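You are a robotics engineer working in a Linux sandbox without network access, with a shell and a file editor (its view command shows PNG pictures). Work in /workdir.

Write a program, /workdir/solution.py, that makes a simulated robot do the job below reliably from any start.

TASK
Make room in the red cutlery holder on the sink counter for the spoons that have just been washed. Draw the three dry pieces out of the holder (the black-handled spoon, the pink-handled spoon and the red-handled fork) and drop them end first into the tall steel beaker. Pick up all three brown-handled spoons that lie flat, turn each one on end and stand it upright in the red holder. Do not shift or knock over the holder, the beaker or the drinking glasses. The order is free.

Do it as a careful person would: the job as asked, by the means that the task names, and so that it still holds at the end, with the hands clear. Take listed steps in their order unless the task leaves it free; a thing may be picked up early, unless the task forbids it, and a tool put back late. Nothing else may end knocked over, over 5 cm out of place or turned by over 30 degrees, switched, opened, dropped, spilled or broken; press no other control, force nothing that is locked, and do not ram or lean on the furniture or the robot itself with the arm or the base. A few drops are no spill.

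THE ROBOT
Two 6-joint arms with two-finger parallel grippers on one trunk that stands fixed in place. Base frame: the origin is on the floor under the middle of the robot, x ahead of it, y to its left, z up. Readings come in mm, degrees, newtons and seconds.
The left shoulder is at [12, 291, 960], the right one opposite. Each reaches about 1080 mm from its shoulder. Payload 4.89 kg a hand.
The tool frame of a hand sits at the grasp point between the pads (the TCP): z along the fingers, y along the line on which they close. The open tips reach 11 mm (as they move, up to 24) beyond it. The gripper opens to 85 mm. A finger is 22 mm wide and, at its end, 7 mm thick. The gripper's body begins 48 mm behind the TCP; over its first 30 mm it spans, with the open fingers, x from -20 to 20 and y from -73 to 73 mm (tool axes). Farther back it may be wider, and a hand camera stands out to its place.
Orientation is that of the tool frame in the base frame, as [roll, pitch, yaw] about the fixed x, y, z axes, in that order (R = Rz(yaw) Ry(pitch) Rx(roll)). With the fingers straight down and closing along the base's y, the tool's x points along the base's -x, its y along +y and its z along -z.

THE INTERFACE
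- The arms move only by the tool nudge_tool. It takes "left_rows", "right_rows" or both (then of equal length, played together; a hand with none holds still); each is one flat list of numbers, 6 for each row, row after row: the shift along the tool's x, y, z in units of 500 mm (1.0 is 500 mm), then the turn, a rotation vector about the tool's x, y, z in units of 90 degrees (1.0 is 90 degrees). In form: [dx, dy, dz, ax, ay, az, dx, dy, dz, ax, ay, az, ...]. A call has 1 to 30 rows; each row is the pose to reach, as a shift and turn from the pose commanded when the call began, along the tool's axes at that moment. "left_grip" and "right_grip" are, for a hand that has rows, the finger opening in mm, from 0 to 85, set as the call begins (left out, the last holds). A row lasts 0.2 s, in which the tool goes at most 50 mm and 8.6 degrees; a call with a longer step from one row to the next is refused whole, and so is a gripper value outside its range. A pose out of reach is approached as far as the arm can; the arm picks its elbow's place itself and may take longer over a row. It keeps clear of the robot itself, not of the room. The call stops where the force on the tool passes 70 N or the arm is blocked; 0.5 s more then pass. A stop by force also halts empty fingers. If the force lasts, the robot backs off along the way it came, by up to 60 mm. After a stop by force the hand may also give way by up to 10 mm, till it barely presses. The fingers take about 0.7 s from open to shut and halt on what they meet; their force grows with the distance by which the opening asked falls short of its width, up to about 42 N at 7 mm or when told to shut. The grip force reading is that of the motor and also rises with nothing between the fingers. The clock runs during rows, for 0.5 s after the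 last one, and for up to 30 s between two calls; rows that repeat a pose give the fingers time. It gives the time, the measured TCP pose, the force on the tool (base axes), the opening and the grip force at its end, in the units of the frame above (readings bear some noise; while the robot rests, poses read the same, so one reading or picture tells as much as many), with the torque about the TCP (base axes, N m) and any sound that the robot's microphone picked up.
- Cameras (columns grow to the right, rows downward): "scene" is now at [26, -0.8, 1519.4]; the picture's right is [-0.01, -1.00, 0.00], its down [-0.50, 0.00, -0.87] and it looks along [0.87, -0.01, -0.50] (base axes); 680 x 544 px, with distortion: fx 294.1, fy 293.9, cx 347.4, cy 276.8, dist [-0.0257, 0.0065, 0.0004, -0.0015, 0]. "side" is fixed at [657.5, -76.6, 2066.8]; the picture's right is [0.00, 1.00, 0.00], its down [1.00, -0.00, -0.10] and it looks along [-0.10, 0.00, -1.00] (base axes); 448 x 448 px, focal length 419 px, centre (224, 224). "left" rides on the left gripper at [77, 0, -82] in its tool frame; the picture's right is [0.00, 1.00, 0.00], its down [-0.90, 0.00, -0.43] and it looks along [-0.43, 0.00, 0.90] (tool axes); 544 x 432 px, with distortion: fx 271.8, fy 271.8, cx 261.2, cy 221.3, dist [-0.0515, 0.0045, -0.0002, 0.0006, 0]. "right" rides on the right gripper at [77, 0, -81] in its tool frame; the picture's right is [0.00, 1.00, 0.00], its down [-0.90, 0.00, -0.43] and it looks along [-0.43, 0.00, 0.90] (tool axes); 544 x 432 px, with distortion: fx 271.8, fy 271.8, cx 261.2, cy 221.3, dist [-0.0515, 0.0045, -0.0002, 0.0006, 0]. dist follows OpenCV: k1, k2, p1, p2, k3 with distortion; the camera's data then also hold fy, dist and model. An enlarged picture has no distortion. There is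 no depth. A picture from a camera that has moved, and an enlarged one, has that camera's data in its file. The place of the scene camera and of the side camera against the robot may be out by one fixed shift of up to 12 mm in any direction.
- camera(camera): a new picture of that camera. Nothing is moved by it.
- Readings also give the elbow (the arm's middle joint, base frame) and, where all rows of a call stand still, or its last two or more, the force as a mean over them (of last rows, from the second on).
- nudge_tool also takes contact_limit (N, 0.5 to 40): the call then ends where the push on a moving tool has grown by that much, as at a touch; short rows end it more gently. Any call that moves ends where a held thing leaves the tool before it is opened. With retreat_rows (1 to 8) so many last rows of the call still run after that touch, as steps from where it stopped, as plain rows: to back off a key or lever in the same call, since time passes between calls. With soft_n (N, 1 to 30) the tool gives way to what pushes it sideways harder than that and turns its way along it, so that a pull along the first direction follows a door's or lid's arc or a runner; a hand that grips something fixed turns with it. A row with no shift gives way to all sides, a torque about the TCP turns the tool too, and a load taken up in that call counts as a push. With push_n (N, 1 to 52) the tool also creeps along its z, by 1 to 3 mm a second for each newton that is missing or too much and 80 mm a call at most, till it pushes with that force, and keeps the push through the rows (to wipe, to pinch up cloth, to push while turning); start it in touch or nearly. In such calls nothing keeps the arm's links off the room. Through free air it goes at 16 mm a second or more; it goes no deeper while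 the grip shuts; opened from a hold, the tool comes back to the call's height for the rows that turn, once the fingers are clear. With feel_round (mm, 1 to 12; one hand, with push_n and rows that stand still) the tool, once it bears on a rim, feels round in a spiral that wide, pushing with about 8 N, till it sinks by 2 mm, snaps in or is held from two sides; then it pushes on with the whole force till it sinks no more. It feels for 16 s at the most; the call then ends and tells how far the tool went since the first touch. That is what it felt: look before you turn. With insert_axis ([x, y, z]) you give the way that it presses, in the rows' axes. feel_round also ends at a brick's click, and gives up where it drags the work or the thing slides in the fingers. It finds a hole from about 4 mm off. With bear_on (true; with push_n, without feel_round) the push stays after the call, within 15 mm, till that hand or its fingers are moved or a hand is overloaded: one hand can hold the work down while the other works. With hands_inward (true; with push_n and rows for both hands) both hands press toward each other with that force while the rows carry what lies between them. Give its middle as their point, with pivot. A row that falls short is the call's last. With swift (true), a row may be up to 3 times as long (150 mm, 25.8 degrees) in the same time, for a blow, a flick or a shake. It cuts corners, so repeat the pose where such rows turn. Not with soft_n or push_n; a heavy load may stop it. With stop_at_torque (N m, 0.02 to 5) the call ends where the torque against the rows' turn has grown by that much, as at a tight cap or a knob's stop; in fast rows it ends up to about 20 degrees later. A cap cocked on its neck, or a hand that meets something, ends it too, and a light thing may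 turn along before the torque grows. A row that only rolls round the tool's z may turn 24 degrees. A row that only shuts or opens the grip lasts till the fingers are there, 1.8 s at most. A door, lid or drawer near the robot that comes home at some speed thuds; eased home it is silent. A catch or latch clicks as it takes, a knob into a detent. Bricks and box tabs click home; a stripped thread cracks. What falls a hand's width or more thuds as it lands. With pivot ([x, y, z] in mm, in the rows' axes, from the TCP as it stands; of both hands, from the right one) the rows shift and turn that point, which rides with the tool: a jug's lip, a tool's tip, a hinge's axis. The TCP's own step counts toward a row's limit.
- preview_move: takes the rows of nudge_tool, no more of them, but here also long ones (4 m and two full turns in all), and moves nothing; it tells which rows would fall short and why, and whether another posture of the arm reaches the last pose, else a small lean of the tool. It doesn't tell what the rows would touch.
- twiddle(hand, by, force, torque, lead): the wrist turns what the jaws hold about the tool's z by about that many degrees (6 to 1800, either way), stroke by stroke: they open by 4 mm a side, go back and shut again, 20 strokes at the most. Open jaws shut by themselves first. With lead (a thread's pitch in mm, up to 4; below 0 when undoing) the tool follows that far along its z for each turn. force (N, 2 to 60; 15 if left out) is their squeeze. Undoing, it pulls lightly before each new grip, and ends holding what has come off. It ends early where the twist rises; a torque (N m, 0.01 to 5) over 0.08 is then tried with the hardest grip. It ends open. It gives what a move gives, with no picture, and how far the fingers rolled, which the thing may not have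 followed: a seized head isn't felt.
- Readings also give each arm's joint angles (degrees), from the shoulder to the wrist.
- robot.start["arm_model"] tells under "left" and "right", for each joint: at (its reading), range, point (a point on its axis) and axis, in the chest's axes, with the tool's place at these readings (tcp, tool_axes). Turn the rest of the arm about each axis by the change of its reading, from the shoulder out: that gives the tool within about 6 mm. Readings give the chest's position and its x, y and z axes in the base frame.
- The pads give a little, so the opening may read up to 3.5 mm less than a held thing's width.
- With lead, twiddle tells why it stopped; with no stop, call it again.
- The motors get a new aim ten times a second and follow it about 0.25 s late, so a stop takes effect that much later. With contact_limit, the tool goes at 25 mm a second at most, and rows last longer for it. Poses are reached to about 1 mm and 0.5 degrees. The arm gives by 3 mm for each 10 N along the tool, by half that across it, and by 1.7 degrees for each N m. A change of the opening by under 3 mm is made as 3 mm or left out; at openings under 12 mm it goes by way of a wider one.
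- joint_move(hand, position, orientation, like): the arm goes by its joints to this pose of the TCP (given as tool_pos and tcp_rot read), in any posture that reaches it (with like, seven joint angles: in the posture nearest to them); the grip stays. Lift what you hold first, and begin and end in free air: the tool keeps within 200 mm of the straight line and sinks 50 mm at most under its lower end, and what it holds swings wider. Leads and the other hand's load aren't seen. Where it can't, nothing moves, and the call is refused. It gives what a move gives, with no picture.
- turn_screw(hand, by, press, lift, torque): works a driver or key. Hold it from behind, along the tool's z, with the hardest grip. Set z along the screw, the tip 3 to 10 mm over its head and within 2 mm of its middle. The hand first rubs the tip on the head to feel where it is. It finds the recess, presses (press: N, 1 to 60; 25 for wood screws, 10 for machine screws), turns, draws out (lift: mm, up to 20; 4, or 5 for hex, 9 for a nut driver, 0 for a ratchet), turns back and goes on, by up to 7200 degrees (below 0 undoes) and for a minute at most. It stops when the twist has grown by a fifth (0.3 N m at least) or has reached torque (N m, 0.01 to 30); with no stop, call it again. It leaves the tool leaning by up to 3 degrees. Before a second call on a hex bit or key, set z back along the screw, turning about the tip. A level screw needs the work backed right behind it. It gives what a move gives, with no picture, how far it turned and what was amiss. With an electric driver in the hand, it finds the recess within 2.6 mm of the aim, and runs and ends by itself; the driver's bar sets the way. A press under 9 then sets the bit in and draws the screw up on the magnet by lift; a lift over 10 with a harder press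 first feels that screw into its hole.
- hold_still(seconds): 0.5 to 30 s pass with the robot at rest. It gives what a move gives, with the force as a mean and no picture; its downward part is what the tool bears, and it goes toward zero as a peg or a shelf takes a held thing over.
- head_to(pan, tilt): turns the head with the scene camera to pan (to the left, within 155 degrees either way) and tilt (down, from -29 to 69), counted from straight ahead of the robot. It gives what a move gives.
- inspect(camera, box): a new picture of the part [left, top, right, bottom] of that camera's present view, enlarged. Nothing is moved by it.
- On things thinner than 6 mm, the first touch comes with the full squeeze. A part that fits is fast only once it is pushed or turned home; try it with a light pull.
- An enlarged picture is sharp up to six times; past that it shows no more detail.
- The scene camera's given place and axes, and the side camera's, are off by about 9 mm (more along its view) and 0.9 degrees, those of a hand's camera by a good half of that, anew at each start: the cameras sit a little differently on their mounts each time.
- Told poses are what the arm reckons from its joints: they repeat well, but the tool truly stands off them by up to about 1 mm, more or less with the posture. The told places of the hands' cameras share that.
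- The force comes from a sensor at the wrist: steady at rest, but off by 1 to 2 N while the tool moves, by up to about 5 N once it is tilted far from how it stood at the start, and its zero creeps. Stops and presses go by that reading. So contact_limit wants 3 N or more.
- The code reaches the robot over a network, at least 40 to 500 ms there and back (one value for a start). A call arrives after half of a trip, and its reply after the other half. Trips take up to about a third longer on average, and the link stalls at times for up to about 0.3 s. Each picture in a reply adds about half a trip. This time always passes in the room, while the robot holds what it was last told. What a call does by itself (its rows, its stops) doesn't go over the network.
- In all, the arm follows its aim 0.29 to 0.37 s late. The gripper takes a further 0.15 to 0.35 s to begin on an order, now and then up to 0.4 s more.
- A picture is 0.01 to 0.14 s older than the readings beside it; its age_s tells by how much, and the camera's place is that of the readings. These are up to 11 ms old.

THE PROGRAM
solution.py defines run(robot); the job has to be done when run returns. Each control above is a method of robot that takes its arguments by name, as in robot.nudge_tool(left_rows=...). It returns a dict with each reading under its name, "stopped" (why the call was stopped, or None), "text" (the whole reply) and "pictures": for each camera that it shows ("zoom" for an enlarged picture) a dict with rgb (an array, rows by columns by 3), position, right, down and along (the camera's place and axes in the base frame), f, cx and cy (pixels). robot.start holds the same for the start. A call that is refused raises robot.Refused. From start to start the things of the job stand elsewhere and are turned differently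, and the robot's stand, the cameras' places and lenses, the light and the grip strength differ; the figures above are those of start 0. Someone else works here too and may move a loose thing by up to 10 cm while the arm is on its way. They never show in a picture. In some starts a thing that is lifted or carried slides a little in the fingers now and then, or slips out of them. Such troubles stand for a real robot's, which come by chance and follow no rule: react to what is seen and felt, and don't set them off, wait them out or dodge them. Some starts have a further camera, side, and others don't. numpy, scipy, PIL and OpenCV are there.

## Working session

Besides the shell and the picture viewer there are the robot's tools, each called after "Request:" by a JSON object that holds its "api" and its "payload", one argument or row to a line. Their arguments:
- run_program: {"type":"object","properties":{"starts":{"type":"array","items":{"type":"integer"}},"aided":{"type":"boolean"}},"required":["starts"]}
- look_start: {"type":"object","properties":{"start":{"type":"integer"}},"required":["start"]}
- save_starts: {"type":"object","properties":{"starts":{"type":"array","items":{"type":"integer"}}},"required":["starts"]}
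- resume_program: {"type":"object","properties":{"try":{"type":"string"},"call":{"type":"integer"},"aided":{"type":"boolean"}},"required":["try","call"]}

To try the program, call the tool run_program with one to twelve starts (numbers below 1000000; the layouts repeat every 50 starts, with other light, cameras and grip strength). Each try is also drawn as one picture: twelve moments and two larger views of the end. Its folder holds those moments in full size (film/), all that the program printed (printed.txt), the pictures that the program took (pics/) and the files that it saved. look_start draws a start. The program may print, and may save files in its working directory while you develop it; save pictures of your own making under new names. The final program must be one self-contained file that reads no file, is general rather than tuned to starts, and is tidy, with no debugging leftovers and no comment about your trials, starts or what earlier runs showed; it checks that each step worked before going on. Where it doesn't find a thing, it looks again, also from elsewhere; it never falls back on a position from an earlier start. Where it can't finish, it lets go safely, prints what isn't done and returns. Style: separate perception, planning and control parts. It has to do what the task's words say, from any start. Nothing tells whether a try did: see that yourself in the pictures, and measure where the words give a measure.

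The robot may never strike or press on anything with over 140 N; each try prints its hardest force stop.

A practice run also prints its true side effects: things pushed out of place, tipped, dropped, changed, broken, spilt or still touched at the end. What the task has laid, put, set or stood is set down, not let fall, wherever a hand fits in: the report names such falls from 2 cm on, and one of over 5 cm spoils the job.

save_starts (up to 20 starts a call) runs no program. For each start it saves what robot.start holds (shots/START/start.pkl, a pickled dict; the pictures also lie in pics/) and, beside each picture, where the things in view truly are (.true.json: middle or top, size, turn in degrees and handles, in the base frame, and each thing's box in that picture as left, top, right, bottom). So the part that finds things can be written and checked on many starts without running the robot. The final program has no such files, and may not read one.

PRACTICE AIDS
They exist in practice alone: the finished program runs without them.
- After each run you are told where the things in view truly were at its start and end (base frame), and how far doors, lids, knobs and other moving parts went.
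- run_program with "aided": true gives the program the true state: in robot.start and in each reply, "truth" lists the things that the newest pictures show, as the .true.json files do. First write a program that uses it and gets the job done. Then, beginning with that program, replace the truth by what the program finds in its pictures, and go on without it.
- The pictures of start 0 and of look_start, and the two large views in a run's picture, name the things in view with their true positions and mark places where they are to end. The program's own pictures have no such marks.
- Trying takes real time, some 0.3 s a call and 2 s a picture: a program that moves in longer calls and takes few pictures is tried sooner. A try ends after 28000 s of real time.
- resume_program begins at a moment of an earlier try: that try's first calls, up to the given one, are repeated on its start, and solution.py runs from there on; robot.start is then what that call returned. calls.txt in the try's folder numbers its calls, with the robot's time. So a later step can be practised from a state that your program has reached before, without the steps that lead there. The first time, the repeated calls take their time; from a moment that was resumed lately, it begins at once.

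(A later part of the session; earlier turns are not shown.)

```bash
cd /workdir && cat src/c_plan.py | head -450
```

```text
# ==================================================================================================
# Planning
# ==================================================================================================

PAD_HALF_WIDTH = 11.0
PINCH_POINT = np.array([0.0, 0.0, 18.0])    # where a piece sits between the pads
ROUTE_MARGIN = 15.0                         # clearance on the way
CLOSE_MARGIN = 4.0                          # clearance of all but the fingers while they are at work
HOVER = 45.0                                # from where the fingers come down on a lying piece
STANDING_HEIGHT = 191.0                     # that cutlery in a container reaches above the counter
CARRY_HEIGHT = 197.0                        # of a carried piece's foot above the counter
HAND_BODY = np.array([                      # spheres [x, y, z, radius] in the tool frame
    [78, 0, -88, 24], [81, 0, -105, 28], [50, 0, -118, 16], [-44, 0, -108, 26],
    [0, 0, -80, 28], [0, 48, -75, 27], [0, -48, -75, 27],
    [0, 0, -125, 42], [0, 0, -165, 42], [0, 0, -205, 44], [0, 0, -242, 48], [0, 0, -270, 48]], float)
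FINGER_PARTS = np.array([                   # boxes: along the tool's x, out from the pad, back from the tip
    ((-11, 0, 0), (11, 7, 38)), ((-11, 0, 4), (11, 13.5, 38)),
    ((-17, 0, 33), (17, 19, 50)), ((-19, -45, 46), (19, 50, 100))])

# The sink counter, as pairs of corners measured from the foot of the holder.
FAR = 5000.0
WORKTOP = np.array([(-300.0, -570.0), (130.0, 500.0)])
FLAT_PARTS = np.array([((-280, -540), (110, 55)),           # tiles
                       ((-205, 125), (110, 470))])          # drainboard, inside its raised edge
FITTINGS = np.array([((120, -FAR, -FAR), (FAR, FAR, 70)),   # sponge dish
                     ((145, -FAR, -FAR), (FAR, FAR, 255)),  # bottle
                     ((230, -FAR, -FAR), (FAR, FAR, FAR)),  # wall
                     ((-100, 600, -FAR), (FAR, FAR, 450)),  # tap
                     ((-FAR, -FAR, -FAR), (FAR, -570, 230))])   # ledge


def finger_spheres(opening, load=None):
    """Spheres around the fingers and around the piece they hold, in the tool frame."""
    tip = finger_reach(opening)
    spheres = [[0, side * (opening / 2 + out), tip - back, radius] for side in (-1, 1)
               for out, back, radius in ((2, 9, 13), (5, 26, 13), (12, 48, 18))]
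    if load:
        spheres += [[*point, 10] for point in load.point(np.linspace(-85, 85, 10))]
    return np.array(spheres, float)


def box_distance(points, low, high):
    outside = np.maximum(np.subtract(low, points), np.subtract(points, high))
    return np.linalg.norm(np.maximum(outside, 0), axis=-1) + np.minimum(outside.max(-1), 0)


def column_distance(points, middle, radius, bottom, top):
    spread = np.linalg.norm(points[..., :2] - middle[:2], axis=-1)
    return box_distance(np.stack([spread, points[..., 2]], -1), (-radius, bottom), (radius, top))


def rest_pose(side):
    return np.array([350.0, side * 440.0, 1310.0, 180.0, 0.0, 0.0])


@dataclass
class Scene:
    """What is known of the counter and the things on it."""
    counter: float = COUNTER_HEIGHT
    origin: np.ndarray = None                   # where the holder was first found
    holder: Holder = None
    beaker: np.ndarray = None                   # the middle of its rim
    tray: np.ndarray = None
    lying: list = field(default_factory=list)
    stood: list = field(default_factory=list)   # feet of the washed spoons, in the holder's frame
    dry: list = field(default_factory=lambda: list(DRY_PIECES))     # not yet in the beaker
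    holder_emptied: bool = False                # no dry piece is left in it, although some are missing
    dropped: list = field(default_factory=list)     # pieces that slipped out in the open

    def note_delivered(self, piece):
        if piece.washed:
            self.stood.append(self.holder.local(piece.point(-HALF_LENGTH)))
        elif self.dry:
            self.dry.remove(piece.kind if piece.kind in self.dry else self.dry[0])

    def note_fallen(self, piece):
        """Work out where a piece went that slipped out of the fingers."""
        foot = piece.point(-HALF_LENGTH)
        in_holder = (np.abs(self.holder.local(foot)[:2]) < HOLDER_HALF - 10).all()
        in_beaker = np.linalg.norm((foot - self.beaker)[:2]) < BEAKER_RADII[0] - 10
        if foot[2] > self.beaker[2] - 30 or not (in_holder or in_beaker):
            self.dropped.append(piece)
        if in_holder if piece.washed else in_beaker:
            self.note_delivered(piece)
        elif not (in_holder or in_beaker):
            centre = np.append(piece.centre[:2], self.counter + HALF_THICKNESS)
            self.lying.append(replace(piece, centre=centre, axes=yaw_axes(yaw_of(piece.along))))

    def dry_strays(self):
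        """The kinds of the dry pieces that may have come to lie on the counter."""
        missing = self.dry if self.holder_emptied else []
        return {*missing, *(piece.kind for piece in self.dropped if not piece.washed)}

    def undone(self):
        """What is left of the job, in words."""
        return ([f"a dry {kind} is not in the beaker" for kind in self.dry]
                + ["a washed spoon is not in the holder"] * (WASHED_SPOONS - len(self.stood)))

    def distance(self, points):
        """Distance from each point to the nearest obstacle."""
        local = points - (*self.origin, self.counter)
        overhang = (*(HOLDER_HALF + 3), STANDING_HEIGHT - HOLDER_HEIGHT)
        distances = [local[..., 2], *(box_distance(local, *box) for box in FITTINGS),
                     box_distance(self.holder.local(points), (*-HOLDER_HALF - 3, -FAR), overhang)]
        for middle, radius, height in ((self.beaker, BEAKER_RADII[1] + 6, STANDING_HEIGHT),
                                       (self.tray, TRAY_RADIUS, TRAY_HEIGHT),
                                       (self.tray, TRAY_RADIUS - 15, GLASS_HEIGHT)):
            if middle is not None:
                distances.append(column_distance(points, middle, radius, 0, self.counter + height))
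        return np.min(distances, 0)

    def is_flat(self, points):
        local = points[:, :2] - self.origin
        return any(((low <= local) & (local <= high)).all() for low, high in FLAT_PARTS)

    def risk(self, piece):
        """A rough chance that the piece, if it fell, would end on the floor or among the glasses."""
        inward, _, height = piece.centre - (*(self.origin + WORKTOP[0]), self.counter)
        safety = min(inward - 20, math.dist(piece.centre[:2], self.tray[:2]) - TRAY_RADIUS / 2)
        return 0.5 - 0.5 * math.tanh((safety - 0.7 * height) / (20 + abs(height) / 2))

    def spots(self, step, height):
        """A grid of points over the worktop."""
        counts = np.ceil(np.ptp(WORKTOP, axis=0) / step).astype(int)
        shares = (np.array(list(np.ndindex(*counts))) + 0.5) / counts
        corner = self.origin + WORKTOP[0]
        return [np.append(corner + share * np.ptp(WORKTOP, axis=0), self.counter + height)
                for share in shares]


class Arm:
    """Reach, joint limits and collision-free routes of one arm, with its elbow up."""

    def __init__(self, model, chest, side, scene):
        base, shoulder, _, elbow, wrist, bend, flange = np.array(model["point"]) + chest
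        hinge, bend_axis, tool_axis = np.array(model["axis"])[[1, 5, 6]]
        self.side, self.scene, self.base, self.ranges = side, scene, base, model["range"]
        self.upper = np.linalg.norm(np.cross(elbow - shoulder, hinge))
        self.fore = np.linalg.norm(np.cross(wrist - elbow, hinge))
        self.offset = (bend - base) @ hinge
        self.crank = abs((flange - bend) @ bend_axis)
        self.tool = abs((np.add(model["tcp"], chest) - bend) @ tool_axis)

    def solve(self, poses):
        """Per pose: is it in reach, the arm's azimuth, the last joint, spheres around the links."""
        axes = tool_axes(poses)
        fingers = axes[:, :, 2]
        centre = poses[:, :3] - self.tool * fingers
        out = centre - self.base
        radius = np.maximum(np.linalg.norm(out[:, :2], axis=1), abs(self.offset) + 1)
        azimuth = np.degrees(np.arctan2(out[:, 1], out[:, 0]) - np.arcsin(self.offset / radius))
        radial, hinge = heading(azimuth), heading(azimuth + 90)
        crank = unit(np.cross(fingers, hinge))
        bend = centre - self.crank * crank
        wrist = bend - self.offset * hinge
        span = np.linalg.norm(wrist - self.base, axis=1)
        forward = ((wrist - self.base) * radial).sum(1)
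        rise = np.arctan2(wrist[:, 2] - self.base[2], forward) + np.arccos(np.clip(
            (self.upper ** 2 + span ** 2 - self.fore ** 2) / (2 * self.upper * span), -1, 1))
        elbow = self.base + self.upper * (np.cos(rise)[:, None] * radial + np.sin(rise)[:, None] * UP)
        flexion = np.degrees(np.arccos(np.clip(
            (span ** 2 - self.upper ** 2 - self.fore ** 2) / (2 * self.upper * self.fore), -1, 1)))
        nod = 90 + flexion + np.degrees(np.arctan2(crank[:, 2], (crank * radial).sum(1)) - rise)
        roll = np.degrees(np.arctan2((crank * axes[:, :, 1]).sum(1), -(crank * axes[:, :, 0]).sum(1)))
        fold = self.side * (fingers * hinge).sum(1)
        fine = ((flexion > 22) & (flexion < self.ranges[3][1] - 18) & (forward > 120)
                & (nod > self.ranges[4][0] + 5) & (nod < self.ranges[4][1] - 5)
                & (fold > -0.88) & (fold < 0.8) & (np.abs(roll) < self.ranges[6][1] - 3)
                & (centre[:, 0] > 200) & (self.side * azimuth > -55))
        links = [(elbow + share * (wrist - elbow), 46) for share in np.linspace(0.15, 1, 8)]
        links += [(elbow + share * self.offset * hinge, 68) for share in (0, 0.6, 1.1)]
        links += [(wrist + share * (bend - wrist), 48) for share in (-0.2, 0.5, 1)]
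        links += [(bend + share * (centre - bend), 48) for share in (-0.25, 0.5)]
        spheres = np.stack([np.column_stack([at, np.full(len(at), size)]) for at, size in links], 1)
        return fine, azimuth, roll, spheres

    def clearance(self, poses, fingers=None):
        """Free space around the arm along a run of poses; -inf from where it can't follow them."""
        fine, _, roll, links = self.solve(poses)
        fine[1:] &= np.abs(np.diff(roll)) < 90
        parts = HAND_BODY if fingers is None else np.vstack([HAND_BODY, fingers])
        points = np.hstack([links[..., :3], place(parts[:, :3], poses[:, :3], tool_axes(poses))])
        resting = rest_pose(-self.side)
        distance = np.minimum(self.scene.distance(points),
                              column_distance(points, resting, 170, resting[2] - 20, FAR))
        return np.where(fine, (distance - np.append(links[0, :, 3], parts[:, 3])).min(1), -np.inf)

    def can_pass(self, start, goal):
        """Whether the arm and the hand's body have room on a straight working move."""
        return self.clearance(between(start, nearest_turn(goal, start), 20, 5)).min() > CLOSE_MARGIN

    def can_wait(self, pose, fingers):
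        return self.clearance(pose[None], fingers)[0] > ROUTE_MARGIN

    def unwound(self, pose):
        """The pose with its yaw counted from the wrist's stop, which faces away from the shoulder."""
        azimuth = self.solve(pose[None])[1][0]
        return np.array([*pose[:3], azimuth + (pose[3] - azimuth) % 360, *pose[4:]])

    def route(self, start, goal, fingers, load=None):
        """Corner poses of a short free way through a small roadmap, or None.

        A load is kept low and over the free counter, as far as that takes no long detour.
        """
        start, goal = self.unwound(start), self.unwound(goal)
        spots = [start[:2], goal[:2], *((self.scene.origin[0] - ahead, self.side * y)
                                        for ahead in (220, 150) for y in (0, 160, 320))]
        heights = [start[2], goal[2], *(self.scene.counter + np.array([100, 150, 270, 380, 440]))]
        turns = [start[3:], goal[3:], (start[3], 0, 0), (goal[3], 0, 0)]
        vias = [self.unwound(np.array([*spot, height, *turn]))
                for spot, height, turn in itertools.product(spots, heights, turns)]
        nodes = [start, goal] + [via for via in vias if self.can_wait(via, fingers)]
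        room = [min(ROUTE_MARGIN, self.clearance(node[None], fingers)[0] - 2) for node in nodes]
        if room[1] < -ROUTE_MARGIN:
            return None
        weights = [0.5 + (2 * self.scene.risk(load.out_of_tool(node)) if load else 0) for node in nodes]
        queue, reached = [(0.0, 0.0, (0,))], set()
        while queue:
            _, cost, path = heapq.heappop(queue)
            here = path[-1]
            if here in reached:
                continue
            if len(path) > 1:
                way = between(nodes[path[-2]], nodes[here], 15, 4)
                needed = max(min(room[here], room[path[-2]]), -ROUTE_MARGIN)
                if self.clearance(way, fingers)[1:].min() < needed:
                    continue
            if here == 1:
                return [nodes[k] for k in path]
            reached.add(here)
            for k in set(range(len(nodes))) - reached:
                total = cost + effort(nodes[here], nodes[k]) * (weights[here] + weights[k]) + 30
                heapq.heappush(queue, (total + effort(nodes[k], goal), total, path + (k,)))
        return None


def effort(start, goal):
    return float(np.linalg.norm((goal - start) * (1, 1, 1, 3, 3, 3)))


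def nearest_turn(pose, reference):
    return np.concatenate([pose[:3], reference[3:] + wrap(pose[3:] - reference[3:])])


def between(start, goal, step, turn):
    """Evenly spaced poses from start to goal, both included."""
    change = goal - start
    count = max(np.linalg.norm(change[:3]) / step, np.linalg.norm(change[3:]) / turn, 1)
    return np.linspace(start, goal, math.ceil(count) + 1)


def pose_with(tool_point, point, turn):
    """The pose with the given angles that brings a point of the tool to a point of the room."""
    pose = np.array([0.0, 0.0, 0.0, *turn])
    return shifted(pose, point - tool_axes(pose) @ tool_point)


def cheapest_first(options):
    return [option for _, option in sorted(options, key=lambda pair: pair[0])]


def way_out(arm, pose, fingers):
    """The nearest pose above, or else above and behind, where the arm is clear of everything."""
    directions = (UP, UP - 0.5 * heading(pose[3]), UP + 0.5 * unit((arm.base - pose[:3]) * (1, 1, 0)))
    poses = (shifted(pose, rise * direction) for direction in directions for rise in range(0, 260, 20))
    return next((way for way in poses if arm.can_wait(way, fingers)), pose)


# --- Where to look from ---

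def overhead_views(arm, target, current, load, fingers):
    """Poses from which the hand's camera looks down on a target, the handiest first."""
    options = []
    for yaw, pitch, distance in itertools.product(range(0, 360, 30), (25, 5, 45), (230, 290, 360)):
        aim = CAMERA_IN_TOOL + distance * SIGHT_IN_TOOL + (0.12 * distance, 0, 0)
        if load:
            aim[0] += 0.3 * distance
        pose = pose_with(aim, target, (yaw, 0, pitch))
        if arm.can_wait(pose, fingers):
            cost = effort(arm.unwound(current), arm.unwound(pose)) + 8 * distance + 20 * abs(pitch - 25)
            if load:
                cost += 700 * arm.scene.risk(load.out_of_tool(pose))
            options.append((cost, pose))
    return cheapest_first(options)


def holder_views(arm, elevation, bearing, current, fingers):
    """Poses from which the hand's camera looks into the holder, the handiest first."""
    holder, slope, options = arm.scene.holder, math.radians(elevation), []
    for distance, dip, skew in itertools.product((175, 210, 260, 330), range(-17, 26, 7), range(-18, 19, 6)):
        eye = holder.rim + distance * (math.sin(slope) * UP
                                       - math.cos(slope) * heading(holder.yaw + bearing))
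        pitch = 90 + CAMERA_SLANT - elevation - dip
        pose = pose_with(CAMERA_IN_TOOL, eye, (holder.yaw + bearing + skew, 0, pitch))
        if arm.can_wait(pose, fingers):
            travel = effort(arm.unwound(current), arm.unwound(pose))
            options.append((travel + 8 * abs(distance - 210) + 10 * abs(skew) + 15 * abs(dip - 18), pose))
    return cheapest_first(options)


# --- How to take a piece ---

def hanging_pose(load, foot, yaw, lean=(0.0, 0.0)):
    """The pose at which the held piece stands on `foot`, leaning away from the hand and to the right."""
    slant = math.degrees(math.atan2(-load.along[2], load.along[0]))
    return pose_with(load.point(-HALF_LENGTH), foot, (yaw, lean[1], 90 - slant - lean[0]))


def as_gripped(piece, pose):
    """The piece in the tool frame, once the pads have centred it and turned it into line."""
    held = piece.into_tool(pose)
    along = unit(held.along * (1, 0, 1))
    across = np.array([0.0, -1.0, 0.0])
    if abs(held.axes[1, 1]) < 0.6:
        across = np.cross(along, across)
    return replace(held, centre=held.centre * (1, 0, 1),
                   axes=np.column_stack([along, across, np.cross(along, across)]))


@dataclass
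class Grip:
    """How to take a piece: the poses before, at and after closing, and the finger openings."""
    before: np.ndarray
    at: np.ndarray
    after: np.ndarray
    opening: float
    width: float


def head_points(piece):
    """Points all over a piece's head."""
    grid = itertools.product(np.linspace(38, HALF_LENGTH, 14), np.linspace(-0.5, 0.5, 7), (-0.5, 0.5))
    return piece.centre + np.array(list(grid)) * (1, HEAD_WIDTH[piece.kind], HEAD_THICKNESS) @ piece.axes.T


def wall_points(holder):
    """Points all over the top part of the holder's walls and divider."""
    outline = holder_outline()
    return holder.world(np.vstack([outline[:, :3] + along * outline[:, 3:] + rise * UP
                                   for along in (-4.5, 0, 4.5) for rise in (1.8, -4, -10, -16)]))


def finger_room(grip, points):
    """How near the fingers come to the points on their way in and once they are closed."""
    poses = np.vstack([grip.at + np.outer((0, 0.08, 0.16, 0.28, 0.45), grip.before - grip.at), grip.at])
    openings = [grip.opening] * 5 + [grip.width]
    near = points[np.linalg.norm(points - grip.at[:3], axis=1) < 75]
    local = (near - poses[:, None, :3]) @ tool_axes(grip.at)
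    local[..., 1] = np.abs(local[..., 1])
    tips = np.array([(0, opening / 2, finger_reach(opening)) for opening in openings])
    local = (local - tips[:, None]) * (1, 1, -1)
    return min(box_distance(local, *box).min(initial=FAR) for box in FINGER_PARTS)


def crowding(room, wanted):
    """The cost of a finger passing this close. The holder tips at a touch too light to be felt."""
    return 40 * max(1 - room / wanted, 0) ** 2


def standing_grips(scene, piece, by_faces):
    """(cost, grip) for the ways to close on the top of a standing piece: on its edges or its faces."""
    width = HEAD_THICKNESS if by_faces else HEAD_WIDTH[piece.kind]
    opening = width + 20 if by_faces else max(map(HEAD_WIDTH.get, scene.dry)) + 9
    top = piece.point(HALF_LENGTH)
    for sign, most_roll, skew in itertools.product((1, -1), (8, 30), range(-28, 29, 7)):
        closing = sign * piece.axes[:, 2 if by_faces else 1]
        slope, yaw = math.degrees(math.asin(closing[2])), wrap(yaw_of(closing) - 90 + skew)
        if abs(yaw) > 110 or most_roll > 8 > abs(slope):
            continue
        roll = np.clip(slope, -most_roll, most_roll)
        lean = math.degrees(math.asin(piece.along @ heading(yaw)))
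        over_rim = top[2] - scene.holder.rim[2] - 1.5 - abs(math.radians(roll)) * (opening / 2 + 7)
        bites = [bite for bite in over_rim + np.array([-11, -5, 0, 3, 7, 11, 15]) if 7 < bite < 24]
        for pitch, bite in itertools.product(range(38, 81, 7), bites):
            spot = top - bite * piece.along / piece.along[2] + 2 * heading(yaw)
            middle = pose_with((-PAD_HALF_WIDTH, 0, finger_reach(width)), spot, (yaw, roll, pitch))
            cost = (abs(skew) + abs(slope - roll) + 0.5 * abs(pitch - max(52, 55 - lean))
                    + 350 / bite - 350 / max(over_rim, 7) + 0.5 * max(abs(yaw) - 30, 0) + 25 * by_faces)
            for aside in (0, -1.5, 1.5, -3, 3):
                at = shifted(middle, aside * closing)
                yield (cost + abs(aside) / 2 + crowding((opening - width) / 2 - abs(aside), 3.5),
                       Grip(shifted(at, 42 * UP - 22 * heading(yaw)), at, at, opening, width))


def drawn_out(arm, piece, grip):
    """The grip with the pose at which the piece hangs over the holder, or None if the arm can't do it."""
    holder = arm.scene.holder
    compartment = np.sign(holder.local(piece.centre)[1]) * HOLDER_HALF[1] / 2
    foot = holder.world((-5, compartment, CARRY_HEIGHT - HOLDER_HEIGHT))
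    for turn in (10, -10) if arm.can_pass(grip.before, grip.at) else ():
        after = hanging_pose(as_gripped(piece, grip.at), foot, grip.at[3] + arm.side * turn)
        if arm.can_pass(grip.at, after):
            return replace(grip, after=after)
    return None


def drawing_plans(arm, pieces):
    """(piece, grip) for the standing pieces, the best first: clearly seen, in front, with room round it."""
    scene = arm.scene
    pieces = sorted(pieces, key=lambda piece: scene.holder.local(piece.point(HEAD_MIDDLE - 20))[0])
    walls, heads = wall_points(scene.holder), np.array([head_points(piece) for piece in pieces])
    order, served = itertools.count(), set()
    queue = sorted((cost + 4 * k + 200 * max(0.72 - piece.score, 0), next(order), False, k, by_faces, grip)
                   for (k, piece), by_faces in itertools.product(enumerate(pieces), (False, True))
                   for cost, grip in standing_grips(scene, piece, by_faces))
    while queue:
        cost, _, measured, k, by_faces, grip = heapq.heappop(queue)
        if (k, by_faces) in served:
            continue
        if not measured:
            others = np.delete(heads, k, axis=0).reshape(-1, 3)
            cost += crowding(finger_room(grip, others), 3.0) + crowding(finger_room(grip, walls), 2.5)
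            heapq.heappush(queue, (cost, next(order), True, k, by_faces, grip))
        elif whole := drawn_out(arm, pieces[k], grip):
            served.add((k, by_faces))
            yield pieces[k], whole


def spacing(points, pieces):
    """The least level distance from the points to the edge of any of the lying pieces."""
    stations = np.linspace(-88, 80, 22)
    half_widths = np.where(stations > 45, 18.0, 7.0)
    return min(((np.linalg.norm(points[:, None, :2] - piece.point(stations)[:, :2], axis=-1)
                 - half_widths).min() for piece in pieces), default=np.inf)


def lying_grip(arm, piece, others, station, width, turn, tilt):
    """The grip across a lying piece at a distance from its middle, or None if there is no room."""
    opening = width + 16
    spot = np.append(piece.point(station)[:2], arm.scene.counter)
    at = pose_with((np.sign(tilt) * PAD_HALF_WIDTH, 0, finger_reach(opening)), spot,
                   (yaw_of(piece.along) + turn, 0, -tilt))
    above = shifted(at, HOVER * UP)
    tips = spot + np.outer((-1, 1), piece.axes[:, 1]) * (opening / 2 + 4)
    if (arm.clearance(above[None], finger_spheres(opening))[0] > 3 and spacing(tips, others) > 4
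            and arm.can_pass(above, at)):
        return Grip(above, at, above, opening, width)
    return None


def head_grip(arm, piece, others, slants=((32, 18), (24, 14))):
    """A grip on a lying piece's head, slanted so that the hand clears a container's rim later."""
    grips = (lying_grip(arm, piece, others, HALF_LENGTH - depth, HEAD_WIDTH[piece.kind], 0, tilt)
             for tilt, depth in slants)
    return next(filter(None, grips), None)


def upending_grip(arm, piece, others):
    """A head grip with which this arm can stand the piece in its container, or None."""
    grip = head_grip(arm, piece, others)
```

```bash
cd /workdir && sed -n 450,561p src/c_plan.py; cat src/d_ctrl.py | head -280
```

```text
    grip = head_grip(arm, piece, others)
    return grip if grip and any(insertions(arm, as_gripped(piece, grip.at))) else None


def shifting_grip(arm, piece, others):
    """Any grip by which this arm can lay an awkward piece down anew, or None."""
    stations = [(-16, HANDLE_WIDTH), (-48, HANDLE_WIDTH), (HEAD_MIDDLE, HEAD_WIDTH[piece.kind]),
                (-78, HANDLE_WIDTH)]
    grips = (lying_grip(arm, piece, others, station, width, turn, tilt) for tilt, (station, width), turn
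             in itertools.product((0, -18, 18, -35, 32, -50), stations, (180, 0)))
    return next((grip for grip in itertools.islice(filter(None, grips), 3)
                 if laying_plan(arm, as_gripped(piece, grip.at), grip.after, others)), None)


def next_to_pick(arms, pieces):
    """The lying piece to take next and the arm for it. The first arm is the one at work."""
    for crossing, find_grip, arm in itertools.product((130, FAR), (upending_grip, shifting_grip), arms):
        for piece in sorted(pieces, key=lambda p, side=arm.side: -side * p.centre[1]):
            others = [other for other in pieces if other is not piece]
            suited = piece.washed or arm.side * arm.scene.beaker[1] >= 0
            if suited and -arm.side * piece.centre[1] < crossing and find_grip(arm, piece, others):
                return arm, piece
    return max(arms, key=lambda arm: arm.side * pieces[0].centre[1]), pieces[0]


# --- How to put a piece down ---

def laying_places(arm, load, current, others):
    """(pose, piece there) for the places where the held piece would be easy to take by its head."""
    scene, start = arm.scene, arm.unwound(current)
    here = np.append(load.out_of_tool(current).centre[:2], scene.counter + HALF_THICKNESS)
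    pitch = math.degrees(math.atan(load.along[2] / load.along[0]))
    options = [(2 * np.linalg.norm(centre - here) + abs(turn), (centre, start[3] + turn))
               for centre in [here, *scene.spots(45, HALF_THICKNESS)] for turn in range(-180, 181, 30)]
    for centre, yaw in cheapest_first(options):
        laid = replace(load, centre=centre, axes=yaw_axes(yaw + 180.0 * (load.along[0] < 0)))
        spine = laid.point(np.linspace(-HALF_LENGTH, HALF_LENGTH, 12))
        if not scene.is_flat(spine) or spacing(spine, others) < 30:
            continue
        pose = pose_with(load.centre, centre, (yaw, 0, pitch))
        above = shifted(pose, HOVER * UP)
        askew = (replace(laid, centre=centre + 12 * laid.along, axes=yaw_axes(skew) @ laid.axes)
                 for skew in (0.0, -8.0, 8.0))
        if (scene.distance(spine + 25 * UP).min() > 25 and abs(arm.unwound(pose)[3] - yaw) < 1
                and all(head_grip(arm, variant, others, [(32, 18)]) for variant in askew)
                and arm.can_wait(above, finger_spheres(40)) and arm.can_pass(above, pose)):
            yield pose, laid


def laying_plan(arm, load, current, others):
    """The nearest of those places that there is a way to, or None."""
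    fingers = finger_spheres(HEAD_WIDTH[load.kind], load)
    for pose, laid in itertools.islice(laying_places(arm, load, current, others), 6):
        if arm.route(current, shifted(pose, HOVER * UP), fingers):
            return pose, laid
    return None


def holder_targets(arm):
    """For each spot in the holder, the best first, its ways in as (entry, foot, yaw, lean).

    The fingers end a little below the rim and need a compartment's whole width to open. So they keep
    to its middle, and only the feet of the spoons are set apart.
    """
    holder, stood = arm.scene.holder, arm.scene.stood
    counts = {side: sum(side * foot[1] > 0 for foot in stood) for side in (arm.side, -arm.side)}
    for spread, side in itertools.product((8, 20), sorted(counts, key=counts.get)):
        middle, aside = side * (HOLDER_HALF[1] / 2 - 1), side * spread * (-1) ** counts[side]
        roll = math.degrees(math.atan(aside / (HOLDER_HEIGHT - HOLDER_FLOOR)))
        entry = holder.world((-5, middle + aside / 2, CARRY_HEIGHT - HOLDER_HEIGHT))
        ways = []
        for skew, lean in itertools.product(arm.side * np.array([0, 8, 16, 24, -8, 32]), (7, 10, 14)):
            depth = max(26 - 14 * counts[side] - 2 * HALF_LENGTH * math.sin(math.radians(lean)), -30)
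            across = middle + aside + 14 * math.sin(math.radians(skew))
            foot = holder.world((depth, across, HOLDER_FLOOR - HOLDER_HEIGHT))
            ways.append((entry, foot, holder.yaw + skew, (lean, roll)))
        yield ways


def beaker_targets(arm):
    """For each spot in the beaker, the best first, its ways in as (entry, foot, yaw, lean).

    The spots lie near the middle, where the floor is flat, and are filled from the far side.
    """
    rim, count = arm.scene.beaker, len(DRY_PIECES) - len(arm.scene.dry)
    spots = [(2, -7, 0), (2, 10, 0), (-14, 0, 0), (-6, -18, 0), (-6, 18, 0)]
    leans = (8, 12) if count else (12, 8)
    for spot in spots[count:] + spots[:count]:
        ways = []
        for lean, yaw in itertools.product(leans, arm.side * np.array([30, 15, 45, 0, 60, 75, 90, -15, -30])):
            over = rim + yaw_axes(yaw) @ spot - BEAKER_HEIGHT * UP
            ways.append((over + CARRY_HEIGHT * UP, over + BEAKER_FLOOR * UP, yaw, (lean, 0)))
        yield ways


def insertions(arm, load):
    """For each spot in its container, the poses above and down that stand the held piece there."""
    if load.along[0] < 0 or np.linalg.norm(load.point(-HALF_LENGTH) - PINCH_POINT) < 155:
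        return
    for ways in holder_targets(arm) if load.washed else beaker_targets(arm):
        for entry, foot, yaw, lean in ways:
            above, down = hanging_pose(load, entry, yaw), hanging_pose(load, foot, yaw, lean)
            if arm.can_pass(above, down) and arm.can_pass(down, withdrawn(down)):
                yield above, down
                break


def withdrawn(pose):
    """Where the open hand goes after letting go of a standing piece."""
    return shifted(pose, 55 * UP - 35 * heading(pose[3]))


# ==================================================================================================
# Control
# ==================================================================================================

MOST_STEPS = 70
MOST_TRIES = 10                                 # at one step
MOST_DELIVERY_TRIES = 3                         # before the piece is laid down and gripped anew
HEAD_TURNS = ((0, 43), (12, 52), (-12, 35))     # pan and tilt
HOLDER_LOOKS = (                                # the score of a clear sighting; elevations and bearings
    (0.72, ((32, 12), (50, -8))),
    (0.64, ((45, -35), (30, -5), (52, 10))),
    (0.56, ((35, 70), (30, 40), (50, 35))),
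    (0.50, ((88, 10), (105, 10))))
CALIBRATION_POSES = np.array([                  # of the left hand; those of the right one are mirrored
    (450, -20, 1185, 180, 0, -10), (520, -30, 1185, 180, 0, 25), (520, 270, 1260, 180, 0, 25),
    (550, 20, 1190, 105, 0, 25), (520, 40, 1230, 25, 0, 52)], float)


class Setback(Exception):
    """A step did not work out; the job goes on from a fresh look."""


class Slip(Setback):
    """The held piece left the fingers."""

    def __init__(self, piece):
        super().__init__(f"a {piece.kind} slipped out of the fingers")
        self.piece = piece


def block(middle, half):
    """The corners of a box."""
    return middle + np.array(list(itertools.product((-1, 1), repeat=3))) * half


def enlarge(robot, camera, view, points):
    """An enlarged picture of the part of a camera's view that holds the points."""
    pixels = view.project(points)
    share = np.clip((np.ptp(pixels, axis=0) / view.size).max(), 0.2, 1.0)
    size = np.floor(share * view.size)
    low = np.clip((pixels.min(0) + pixels.max(0) - size) / 2, 0, view.size - size)
    box = [int(value) for value in (*low, *(low + size))]
    return robot.inspect(camera=camera, box=box)["pictures"]["zoom"]


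class Hand:
    """One arm with its gripper and camera."""

    def __init__(self, robot, name, scene):
        self.robot, self.name = robot, name
        self.side = 1 if name == "left" else -1
        self.arm = Arm(robot.start["arm_model"][name], robot.start["chest position"], self.side, scene)
        self.readings = robot.start
        self.mount = None               # correction of the camera's pose
        self.counter = COUNTER_HEIGHT   # as this camera sees it
        self.load = None                # the held piece, in the tool frame
        self.load_width = 0.0

    @property
    def pose(self):
        turn = Rotation.from_euler("xyz", self.readings[self.name + "_tcp_rot"], degrees=True)
        return hand_pose(self.readings[self.name + "_tool_pos"], turn.as_matrix())

    @property
    def opening(self):
        return min(self.readings[self.name + "_opening"], WIDE_OPEN)

    @property
    def fingers(self):
        return finger_spheres(self.opening, self.load)

    @property
    def viewing_fingers(self):
        """The fingers as they are for a picture: wide open, unless they hold something."""
        return self.fingers if self.load else finger_spheres(WIDE_OPEN)

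    def send(self, rows, opening=None, **options):
        options[self.name + "_rows"] = [float(value) for value in np.ravel(rows)]
        if opening is not None and not self.load:
            options[self.name + "_grip"] = float(opening)
        self.readings = self.robot.nudge_tool(**options)
        if self.load and self.opening < 0.4 * self.load_width:
            piece, self.load = self.load.out_of_tool(self.pose), None
            raise Slip(piece)

    def play(self, poses, **options):
        """Go through the poses in one call. True unless the call was stopped."""
        start = self.pose
        axes = tool_axes(start)
        turns = Rotation.from_matrix(axes.T @ tool_axes(poses)).as_rotvec(degrees=True)
        self.send(np.hstack([(poses[:, :3] - start[:3]) @ axes / 500, turns / 90]), **options)
        return self.readings["stopped"] is None

    def follow(self, corners, step, turn, **options):
        poses = np.vstack([between(a, b, step, turn)[1:] for a, b in zip(corners, corners[1:])])
        for part in np.array_split(poses, math.ceil(len(poses) / 22)):
            if not self.play(part, **options):
                raise Setback(f"the {self.name} arm was stopped: {self.readings['stopped']}")
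            if effort(self.pose, nearest_turn(part[-1], self.pose)) > 12:
                raise Setback(f"the {self.name} arm fell short of its goal")

    def move(self, goal, step=30.0):
        """Go straight to a pose nearby."""
        self.follow([self.pose, nearest_turn(goal, self.pose)], step, 5.0)

    def feel(self, goal, step):
        """Go straight towards a pose until something is touched. True if it was."""
        poses = between(self.pose, nearest_turn(goal, self.pose), step, 2.0)[1:]
        return not all(self.play(part, contact_limit=4.0)
                       for part in np.array_split(poses, math.ceil(len(poses) / 30)))

    def settle(self, goal, tolerance):
        """Feel the way down to where a touch is due at `goal`; tell how much higher it came."""
        touched = self.feel(shifted(goal, 14 * UP), 5.0)
        if not touched and not self.feel(shifted(goal, -18 * UP), 2.0):
            raise Setback("nothing was felt where the hand should have come to rest")
        height = self.pose[2] - goal[2]
        if height > tolerance:
            raise Setback(f"something was in the way {height:.0f} mm above the goal")
        return height

    def travel(self, goals, opening=None):
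        """Go round all obstacles to the first of the goals that there is a way to."""
        fingers = self.fingers
        if opening is not None and not self.load:
            fingers = np.vstack([fingers, finger_spheres(opening)])
        for goal in goals[:5]:
            corners = self.arm.route(self.pose, goal, fingers, self.load)
            if corners:
                self.follow(corners, 34.0 if self.load else 42.0, 7.0, opening=opening)
                return
        raise Setback(f"the {self.name} arm has no free way")

    def back_off(self):
        """Rise out of whatever the hand is in."""
        pose = self.pose
        goal = way_out(self.arm, pose, np.vstack([self.fingers, self.viewing_fingers]))
        if effort(pose, goal) > 1:
            self.move(goal, 15)

    def rest(self):
        goal = rest_pose(self.side)
        if effort(self.pose, nearest_turn(goal, self.pose)) < 20:
            return
        if self.arm.scene.holder is None:
            self.move(goal, 42)
        else:
            self.travel([goal], WIDE_OPEN)

    def set_opening(self, opening):
        self.send(np.zeros(6), opening)

    def feels(self, width):
        return abs(self.opening - width) < 4

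    def hold(self, piece, grip):
        """Make sure that the fingers have closed on the piece; withdraw if they have not."""
        width = self.opening
        if not self.feels(grip.width):
            self.set_opening(grip.opening)
            self.move(grip.before, 15)
            raise Setback(f"the fingers closed to {width:.0f} mm instead of {grip.width:.0f} mm")
        self.load, self.load_width = as_gripped(piece, self.pose), width

    def let_go(self):
        self.load = None
        self.set_opening(self.opening + 9)

    def put_aside(self):
        """Lower the held piece where it is until it rests on something, and leave it there."""
        self.feel(shifted(self.pose, (self.counter - self.pose[2]) * UP), 5.0)
        self.let_go()
        self.back_off()

    def picture(self):
        return self.robot.camera(camera=self.name)["pictures"][self.name]

    def close_up(self, points):
        axes = tool_axes(self.pose)
        lens = dict(self.robot.start["pictures"][self.name], right=axes[:, 1],
                    along=axes @ SIGHT_IN_TOOL, down=np.cross(axes @ SIGHT_IN_TOOL, axes[:, 1]),
                    position=self.pose[:3] + axes @ CAMERA_IN_TOOL)
        return enlarge(self.robot, self.name, View(lens), points)

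    def look(self, points=None):
        """A view from the hand's camera, enlarged to the given points if there are any."""
        view = View(self.picture() if points is None else self.close_up(points), self.mount)
        view.hide_fingers(self.pose, self.opening)
        return view

    def view_load(self):
        """See how the held piece really sits in the fingers."""
        pose = self.pose
        piece = self.load.out_of_tool(pose)
        view = self.look(np.vstack([block(piece.point(end), 22) for end in (-110, 75)]))
        if abs(self.load.axes[1, 1]) > 0.6:
            pivot = pose[:3] + tool_axes(pose) @ PINCH_POINT
            seen = find_held(view, piece, pivot)
            if seen is None:
                raise Setback(f"the {piece.kind} does not show clearly in the fingers")
            self.load = seen.into_tool(pose)
        return view


class Lookout:
    """Moves the cameras about and keeps the scene up to date."""

    def __init__(self, robot, scene, hands):
        self.robot, self.scene, self.hands = robot, scene, hands
        self.head_turns = itertools.cycle(HEAD_TURNS)
        self.calibration_shifts = itertools.cycle([(0, 0, 0), (20, 30, -20), (-25, 10, 15)])

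    def use(self, hand):
        """Make a hand ready for work, with the other one out of its way."""
        for other in self.hands:
            if other is not hand:
                other.rest()
        if hand.mount is None:
            self.calibrate(hand)
        self.scene.counter = hand.counter

    def calibrate(self, hand):
        shift, pictures = next(self.calibration_shifts), []
        for pose in CALIBRATION_POSES:
            pose = shifted(pose, shift) * (1, hand.side, 1, hand.side, 1, 1)
            hand.travel([pose, shifted(pose, (-50, 0, 40))], WIDE_OPEN)
            pictures.append(hand.picture())
        fit = calibrate(pictures, self.scene.origin - (150, 100))
        if fit is None:
            raise Setback(f"the pictures of the {hand.name} hand do not agree")
        hand.mount, hand.counter = fit

    def head_views(self):
        """The whole counter as the head's camera sees it, with the arms out of the way."""
        for hand in self.hands:
            hand.rest()
        pan, tilt = next(self.head_turns)
        self.robot.head_to(pan=pan, tilt=tilt)
        whole = View(self.robot.camera(camera="scene")["pictures"]["scene"])
        middle = np.append(np.mean(WORK_AREA, axis=0), COUNTER_HEIGHT)
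        parts = [block(middle + (0, y, 0), (260, 290, 0)) for y in (-350, 350, 0)]
        return [whole] + [View(enlarge(self.robot, "scene", whole, part)) for part in parts]

    def survey(self):
        """Find all things roughly with the head's camera, then the containers exactly."""
        scene, views = self.scene, self.head_views()
        vantages = itertools.chain(views[:1], (View(hand.picture()) for hand in self.hands))
        holder = next(filter(None, (sight_holder(view, scene.counter) for view in vantages)), None)
        if holder is None:
            raise Setback("the holder is not to be seen")
        scene.holder, scene.origin = holder, holder.rim[:2]
        scene.beaker = find_beaker(views, WORK_AREA, scene.counter)
        scene.tray = find_tray(views, WORK_AREA, scene.counter)
        scene.lying = self.suspects(views, 0.3)
        hand = self.nearer_hand(scene.holder.rim if scene.beaker is None else scene.beaker)
        self.use(hand)
        scene.tray = self.locate(hand, find_tray, scene.tray, "tray")
        self.view_beaker(hand)
        self.view_holder(hand, 50, -8)
        scene.origin = scene.holder.rim[:2]

    def nearer_hand(self, point):
        return max(self.hands, key=lambda hand: hand.side * point[1])

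    def suspects(self, views, least_score):
        """What may be lying pieces in the head's views."""
        area = self.scene.origin + WORKTOP + np.array([[-70], [70]])
        return find_lying(views, area, self.scene.counter, self.lying_kinds(), least_score)[:3]

    def lying_kinds(self):
        return {"spoon"} | self.scene.dry_strays()

    def look_down(self, hand, spot):
        """A view from over the spot, or None if the hand can't get there."""
        poses = overhead_views(hand.arm, spot, hand.pose, hand.load, hand.viewing_fingers)
        if not poses:
            return None
        hand.travel(poses, WIDE_OPEN)
        return hand.look()
```

```bash
cd /workdir && sed -n 281,540p src/d_ctrl.py
```

```text
    def locate(self, hand, find, last_seen, name):
        """Look for a container from above: where it was last seen, then all over the counter."""
        scene = self.scene
        spots = scene.spots(280, BEAKER_HEIGHT)
        if last_seen is not None:
            lead = np.append(last_seen[:2], spots[0][2])
            spots = sorted([lead, *spots], key=lambda spot: np.linalg.norm(spot - lead))
        for spot in spots:
            view = self.look_down(hand, spot)
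            found = find([view], around(spot, 250), scene.counter) if view else None
            if found is not None:
                return found
        raise Setback(f"the {name} is not to be seen")

    def view_beaker(self, hand):
        for _ in range(3):
            last_seen = self.scene.beaker
            self.scene.beaker = self.locate(hand, find_beaker, last_seen, "beaker")
            if last_seen is not None and np.linalg.norm(self.scene.beaker - last_seen) < 50:
                return

    def view_holder(self, hand, elevation, bearing):
        """A close view into the holder."""
        scene = self.scene
        for _ in range(3):
            rim = scene.holder.rim
            hand.travel(holder_views(hand.arm, elevation, bearing, hand.pose, hand.viewing_fingers),
                        WIDE_OPEN)
            view = hand.look(block(rim, (60, 95, 25)))
            holder = find_holder([view], around(rim, 200), scene.counter)
            scene.holder = holder or self.locate(hand, find_holder, rim, "holder")
            if np.linalg.norm(scene.holder.rim - rim) < 15:
                return view
        raise Setback("the holder is not seen twice in the same place")

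    def view_standing(self, hand, first_look):
        """The dry pieces in the holder. Looks from further sides until all the spoons are clear."""
        scene, pieces = self.scene, []
        for least_score, angles in HOLDER_LOOKS[first_look:] + HOLDER_LOOKS[:first_look]:
            views = [self.view_holder(hand, *pair) for pair in angles
                     if holder_views(hand.arm, *pair, hand.pose, hand.viewing_fingers)]
            if len(views) > 1:
                pieces = distinct(pieces + find_standing(views, scene.holder, scene.dry), 0, same_head)
            clear = [piece.kind for piece in pieces if piece.score > least_score]
            if clear and clear.count("spoon") >= scene.dry.count("spoon"):
                break
        return pieces

    def view_counter(self, hand, spot):
        """The pieces that lie around the spot, the nearest first."""
        scene, view = self.scene, self.look_down(hand, spot)
        if view is None:
            scene.lying = [piece for piece in scene.lying if np.linalg.norm(piece.centre - spot) > 30]
            return []
        found = find_lying([view], around(spot, 260), scene.counter, self.lying_kinds(), 0.5)
        for piece in found:
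            piece.washed &= all(other.washed for other in scene.lying
                                if other.kind == piece.kind and other.resembles(piece))
        unseen = [piece for piece in scene.lying
                  if np.linalg.norm(piece.centre - spot) > 30
                  and not view.shows(piece.point(np.linspace(-110, 110, 9))).all()
                  and not any(piece.resembles(other) for other in found)]
        scene.lying = found + unseen
        return sorted(found, key=lambda piece: np.linalg.norm(piece.centre - spot))

    def view_lying(self, hand, piece):
        """The piece as it lies now, seen from straight above, or None."""
        for _ in range(3):
            spot = piece.centre
            piece = next(iter(self.view_counter(hand, spot)), None)
            if piece is None or np.linalg.norm(piece.centre - spot) < 45:
                break
        return piece

    def search_counter(self, thorough):
        """Look for more lying pieces. True if there are any."""
        scene = self.scene
        spots = [piece.centre for piece in self.suspects(self.head_views(), 0.3 if thorough else 0.5)]
        if thorough:
            spots += sorted(scene.spots(220, HALF_THICKNESS), key=lambda spot: spot[1])
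        for spot in spots:
            hand = self.nearer_hand(spot)
            self.use(hand)
            if self.view_counter(hand, spot):
                return True
        return False

    def check_container(self, hand):
        """Make sure that the container for the held piece is still around it."""
        scene, views = self.scene, [hand.look()]
        if hand.load.washed:
            expected = scene.holder.rim
            holder = find_holder(views, around(expected, 200), scene.counter)
            seen = holder.rim if holder else None
        else:
            expected = scene.beaker
            seen = find_beaker(views, around(expected, 200), scene.counter)
        if seen is not None and np.linalg.norm(seen - expected) > 25:
            raise Setback("the container is no longer where it was seen")


class Job:
    """The steps of the job and their order."""

    def __init__(self, robot):
        self.robot = robot
        self.scene = Scene()
        self.hands = [Hand(robot, name, self.scene) for name in ("right", "left")]
        self.lookout = Lookout(robot, self.scene, self.hands)
        self.hand = self.hands[0]   # the one at work
        self.surveyed = False
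        self.finished = False
        self.tries = 0              # setbacks since a piece last came into or left the hand

    def use(self, hand):
        self.lookout.use(hand)
        self.hand = hand

    def choose(self, options, skip, what):
        """The best option, or after setbacks one of the next best."""
        options = list(itertools.islice(options, skip + 1))
        if not options:
            raise Setback(f"there is no room to {what}")
        return options[skip % len(options)]

    def draw(self):
        """Draw a dry piece out of the holder."""
        self.use(self.lookout.nearer_hand(self.scene.beaker))
        scene, hand = self.scene, self.hand
        pieces = self.lookout.view_standing(hand, self.tries // 2 % len(HOLDER_LOOKS))
        if not pieces:
            scene.holder_emptied = True
            return
        piece, grip = self.choose(drawing_plans(hand.arm, pieces), self.tries // 2,
                                  "grip a piece in the holder")
        hand.set_opening(grip.opening)
        hand.travel([grip.before])
        if hand.feel(grip.at, 4.0) and hand.pose[2] > grip.at[2] + 4:
            hand.move(grip.before)
            raise Setback("a finger met something on its way to a piece in the holder")
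        hand.set_opening(0)
        if "spoon" in scene.dry and hand.feels(HEAD_WIDTH["spoon"]):    # also if a fork hid it
            piece, grip = replace(piece, kind="spoon"), replace(grip, width=HEAD_WIDTH["spoon"])
        hand.hold(piece, grip)
        hand.follow([hand.pose, shifted(hand.pose, 12 * UP), nearest_turn(grip.after, hand.pose)], 15, 3)

    def pick(self):
        """Pick up a piece that lies on the counter."""
        scene = self.scene
        hands = {hand.arm: hand for hand in (self.hand, *self.hands)}
        arm, piece = next_to_pick(list(hands), scene.lying)
        hand = hands[arm]
        self.use(hand)
        piece = self.lookout.view_lying(hand, piece)
        if piece is None:
            raise Setback("a piece is not where it was seen")
        others = [other for other in scene.lying if other is not piece]
        grip = upending_grip(arm, piece, others) if self.tries % 4 < 3 else None
        grip = grip or shifting_grip(arm, piece, others)
        if grip is None:
            raise Setback(f"the {hand.name} hand has no room to take a lying {piece.kind}")
        hand.set_opening(grip.opening)
        hand.travel([grip.before])
        height = hand.settle(grip.at, 9)
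        lengthening = finger_reach(grip.width) - finger_reach(grip.opening)
        hand.move(shifted(grip.at, (height + lengthening + 0.2) * UP))
        level = scene.counter + height + HALF_THICKNESS
        hand.set_opening(0)
        hand.hold(replace(piece, centre=np.append(piece.centre[:2], level)), grip)
        scene.lying = others
        hand.move(grip.after, 15)

    def lay_down(self):
        """Lay the held piece where it is easy to take by its head."""
        hand, scene = self.hand, self.scene
        plan = laying_plan(hand.arm, hand.load, hand.pose, scene.lying)
        if plan is None:
            raise Setback(f"there is no room to lay the {hand.load.kind} down")
        pose, piece = plan
        above = shifted(pose, HOVER * UP)
        hand.travel([above])
        hand.settle(pose, 20)
        hand.let_go()
        scene.lying.append(piece)
        hand.move(above)

    def deliver(self):
        """Stand the held piece in its container."""
        hand, scene = self.hand, self.scene
        doubtful = hand.load.kind == "spoon" and "spoon" in scene.dry_strays()
        if hand.load.washed or doubtful:
            self.lookout.view_holder(hand, 42, 0)
        view = hand.view_load()
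        if doubtful:
            hand.load.washed = has_brown_handle(view, hand.load.out_of_tool(hand.pose))
        if not hand.load.washed:
            self.lookout.view_beaker(hand)
        above, _ = self.choose(insertions(hand.arm, hand.load), self.tries, "put the piece in")
        hand.travel([above])
        hand.view_load()
        above, down = self.choose(insertions(hand.arm, hand.load), self.tries, "put the piece in")
        hand.travel([above])
        piece = hand.load.out_of_tool(down)
        hand.settle(down, 18)
        self.lookout.check_container(hand)
        hand.let_go()
        scene.note_delivered(piece)
        hand.move(withdrawn(hand.pose), 20)

    def step(self):
        scene, hand = self.scene, self.hand
        if not self.surveyed:
            self.lookout.survey()
            self.surveyed, self.tries = True, 0
        elif hand.load and self.tries < MOST_DELIVERY_TRIES and any(insertions(hand.arm, hand.load)):
            self.deliver()
        elif hand.load:
            self.lay_down()
        elif scene.dry and not scene.holder_emptied:
            self.draw()
        elif scene.lying:
            self.pick()
        else:
            self.finished = not self.lookout.search_counter(thorough=bool(scene.undone() or scene.dropped))

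    def attempt(self, action):
        """Do something; after a setback, say so. True if it worked."""
        try:
            action()
        except (Setback, self.robot.Refused) as setback:
            print(f"Setback: {setback}")
            self.tries += 1
            if isinstance(setback, Slip):
                self.scene.note_fallen(setback.piece)
            return False
        return True

    def run(self):
        for _ in range(MOST_STEPS):
            was_empty = self.hand.load is None
            if not self.attempt(self.step) and self.surveyed:
                for hand in self.hands:
                    self.attempt(hand.back_off)
            if was_empty != (self.hand.load is None):
                self.tries = 0
            if self.finished or self.tries > MOST_TRIES:
                break
        for way_to_let_go in (self.lay_down, self.hand.put_aside):
            if self.hand.load:
                self.attempt(way_to_let_go)
        for hand in self.hands:
            self.attempt(hand.rest)
        undone = self.scene.undone()
        print("Not done: " + "; ".join(undone) if undone else "Done.")


def run(robot):
    Job(robot).run()
```

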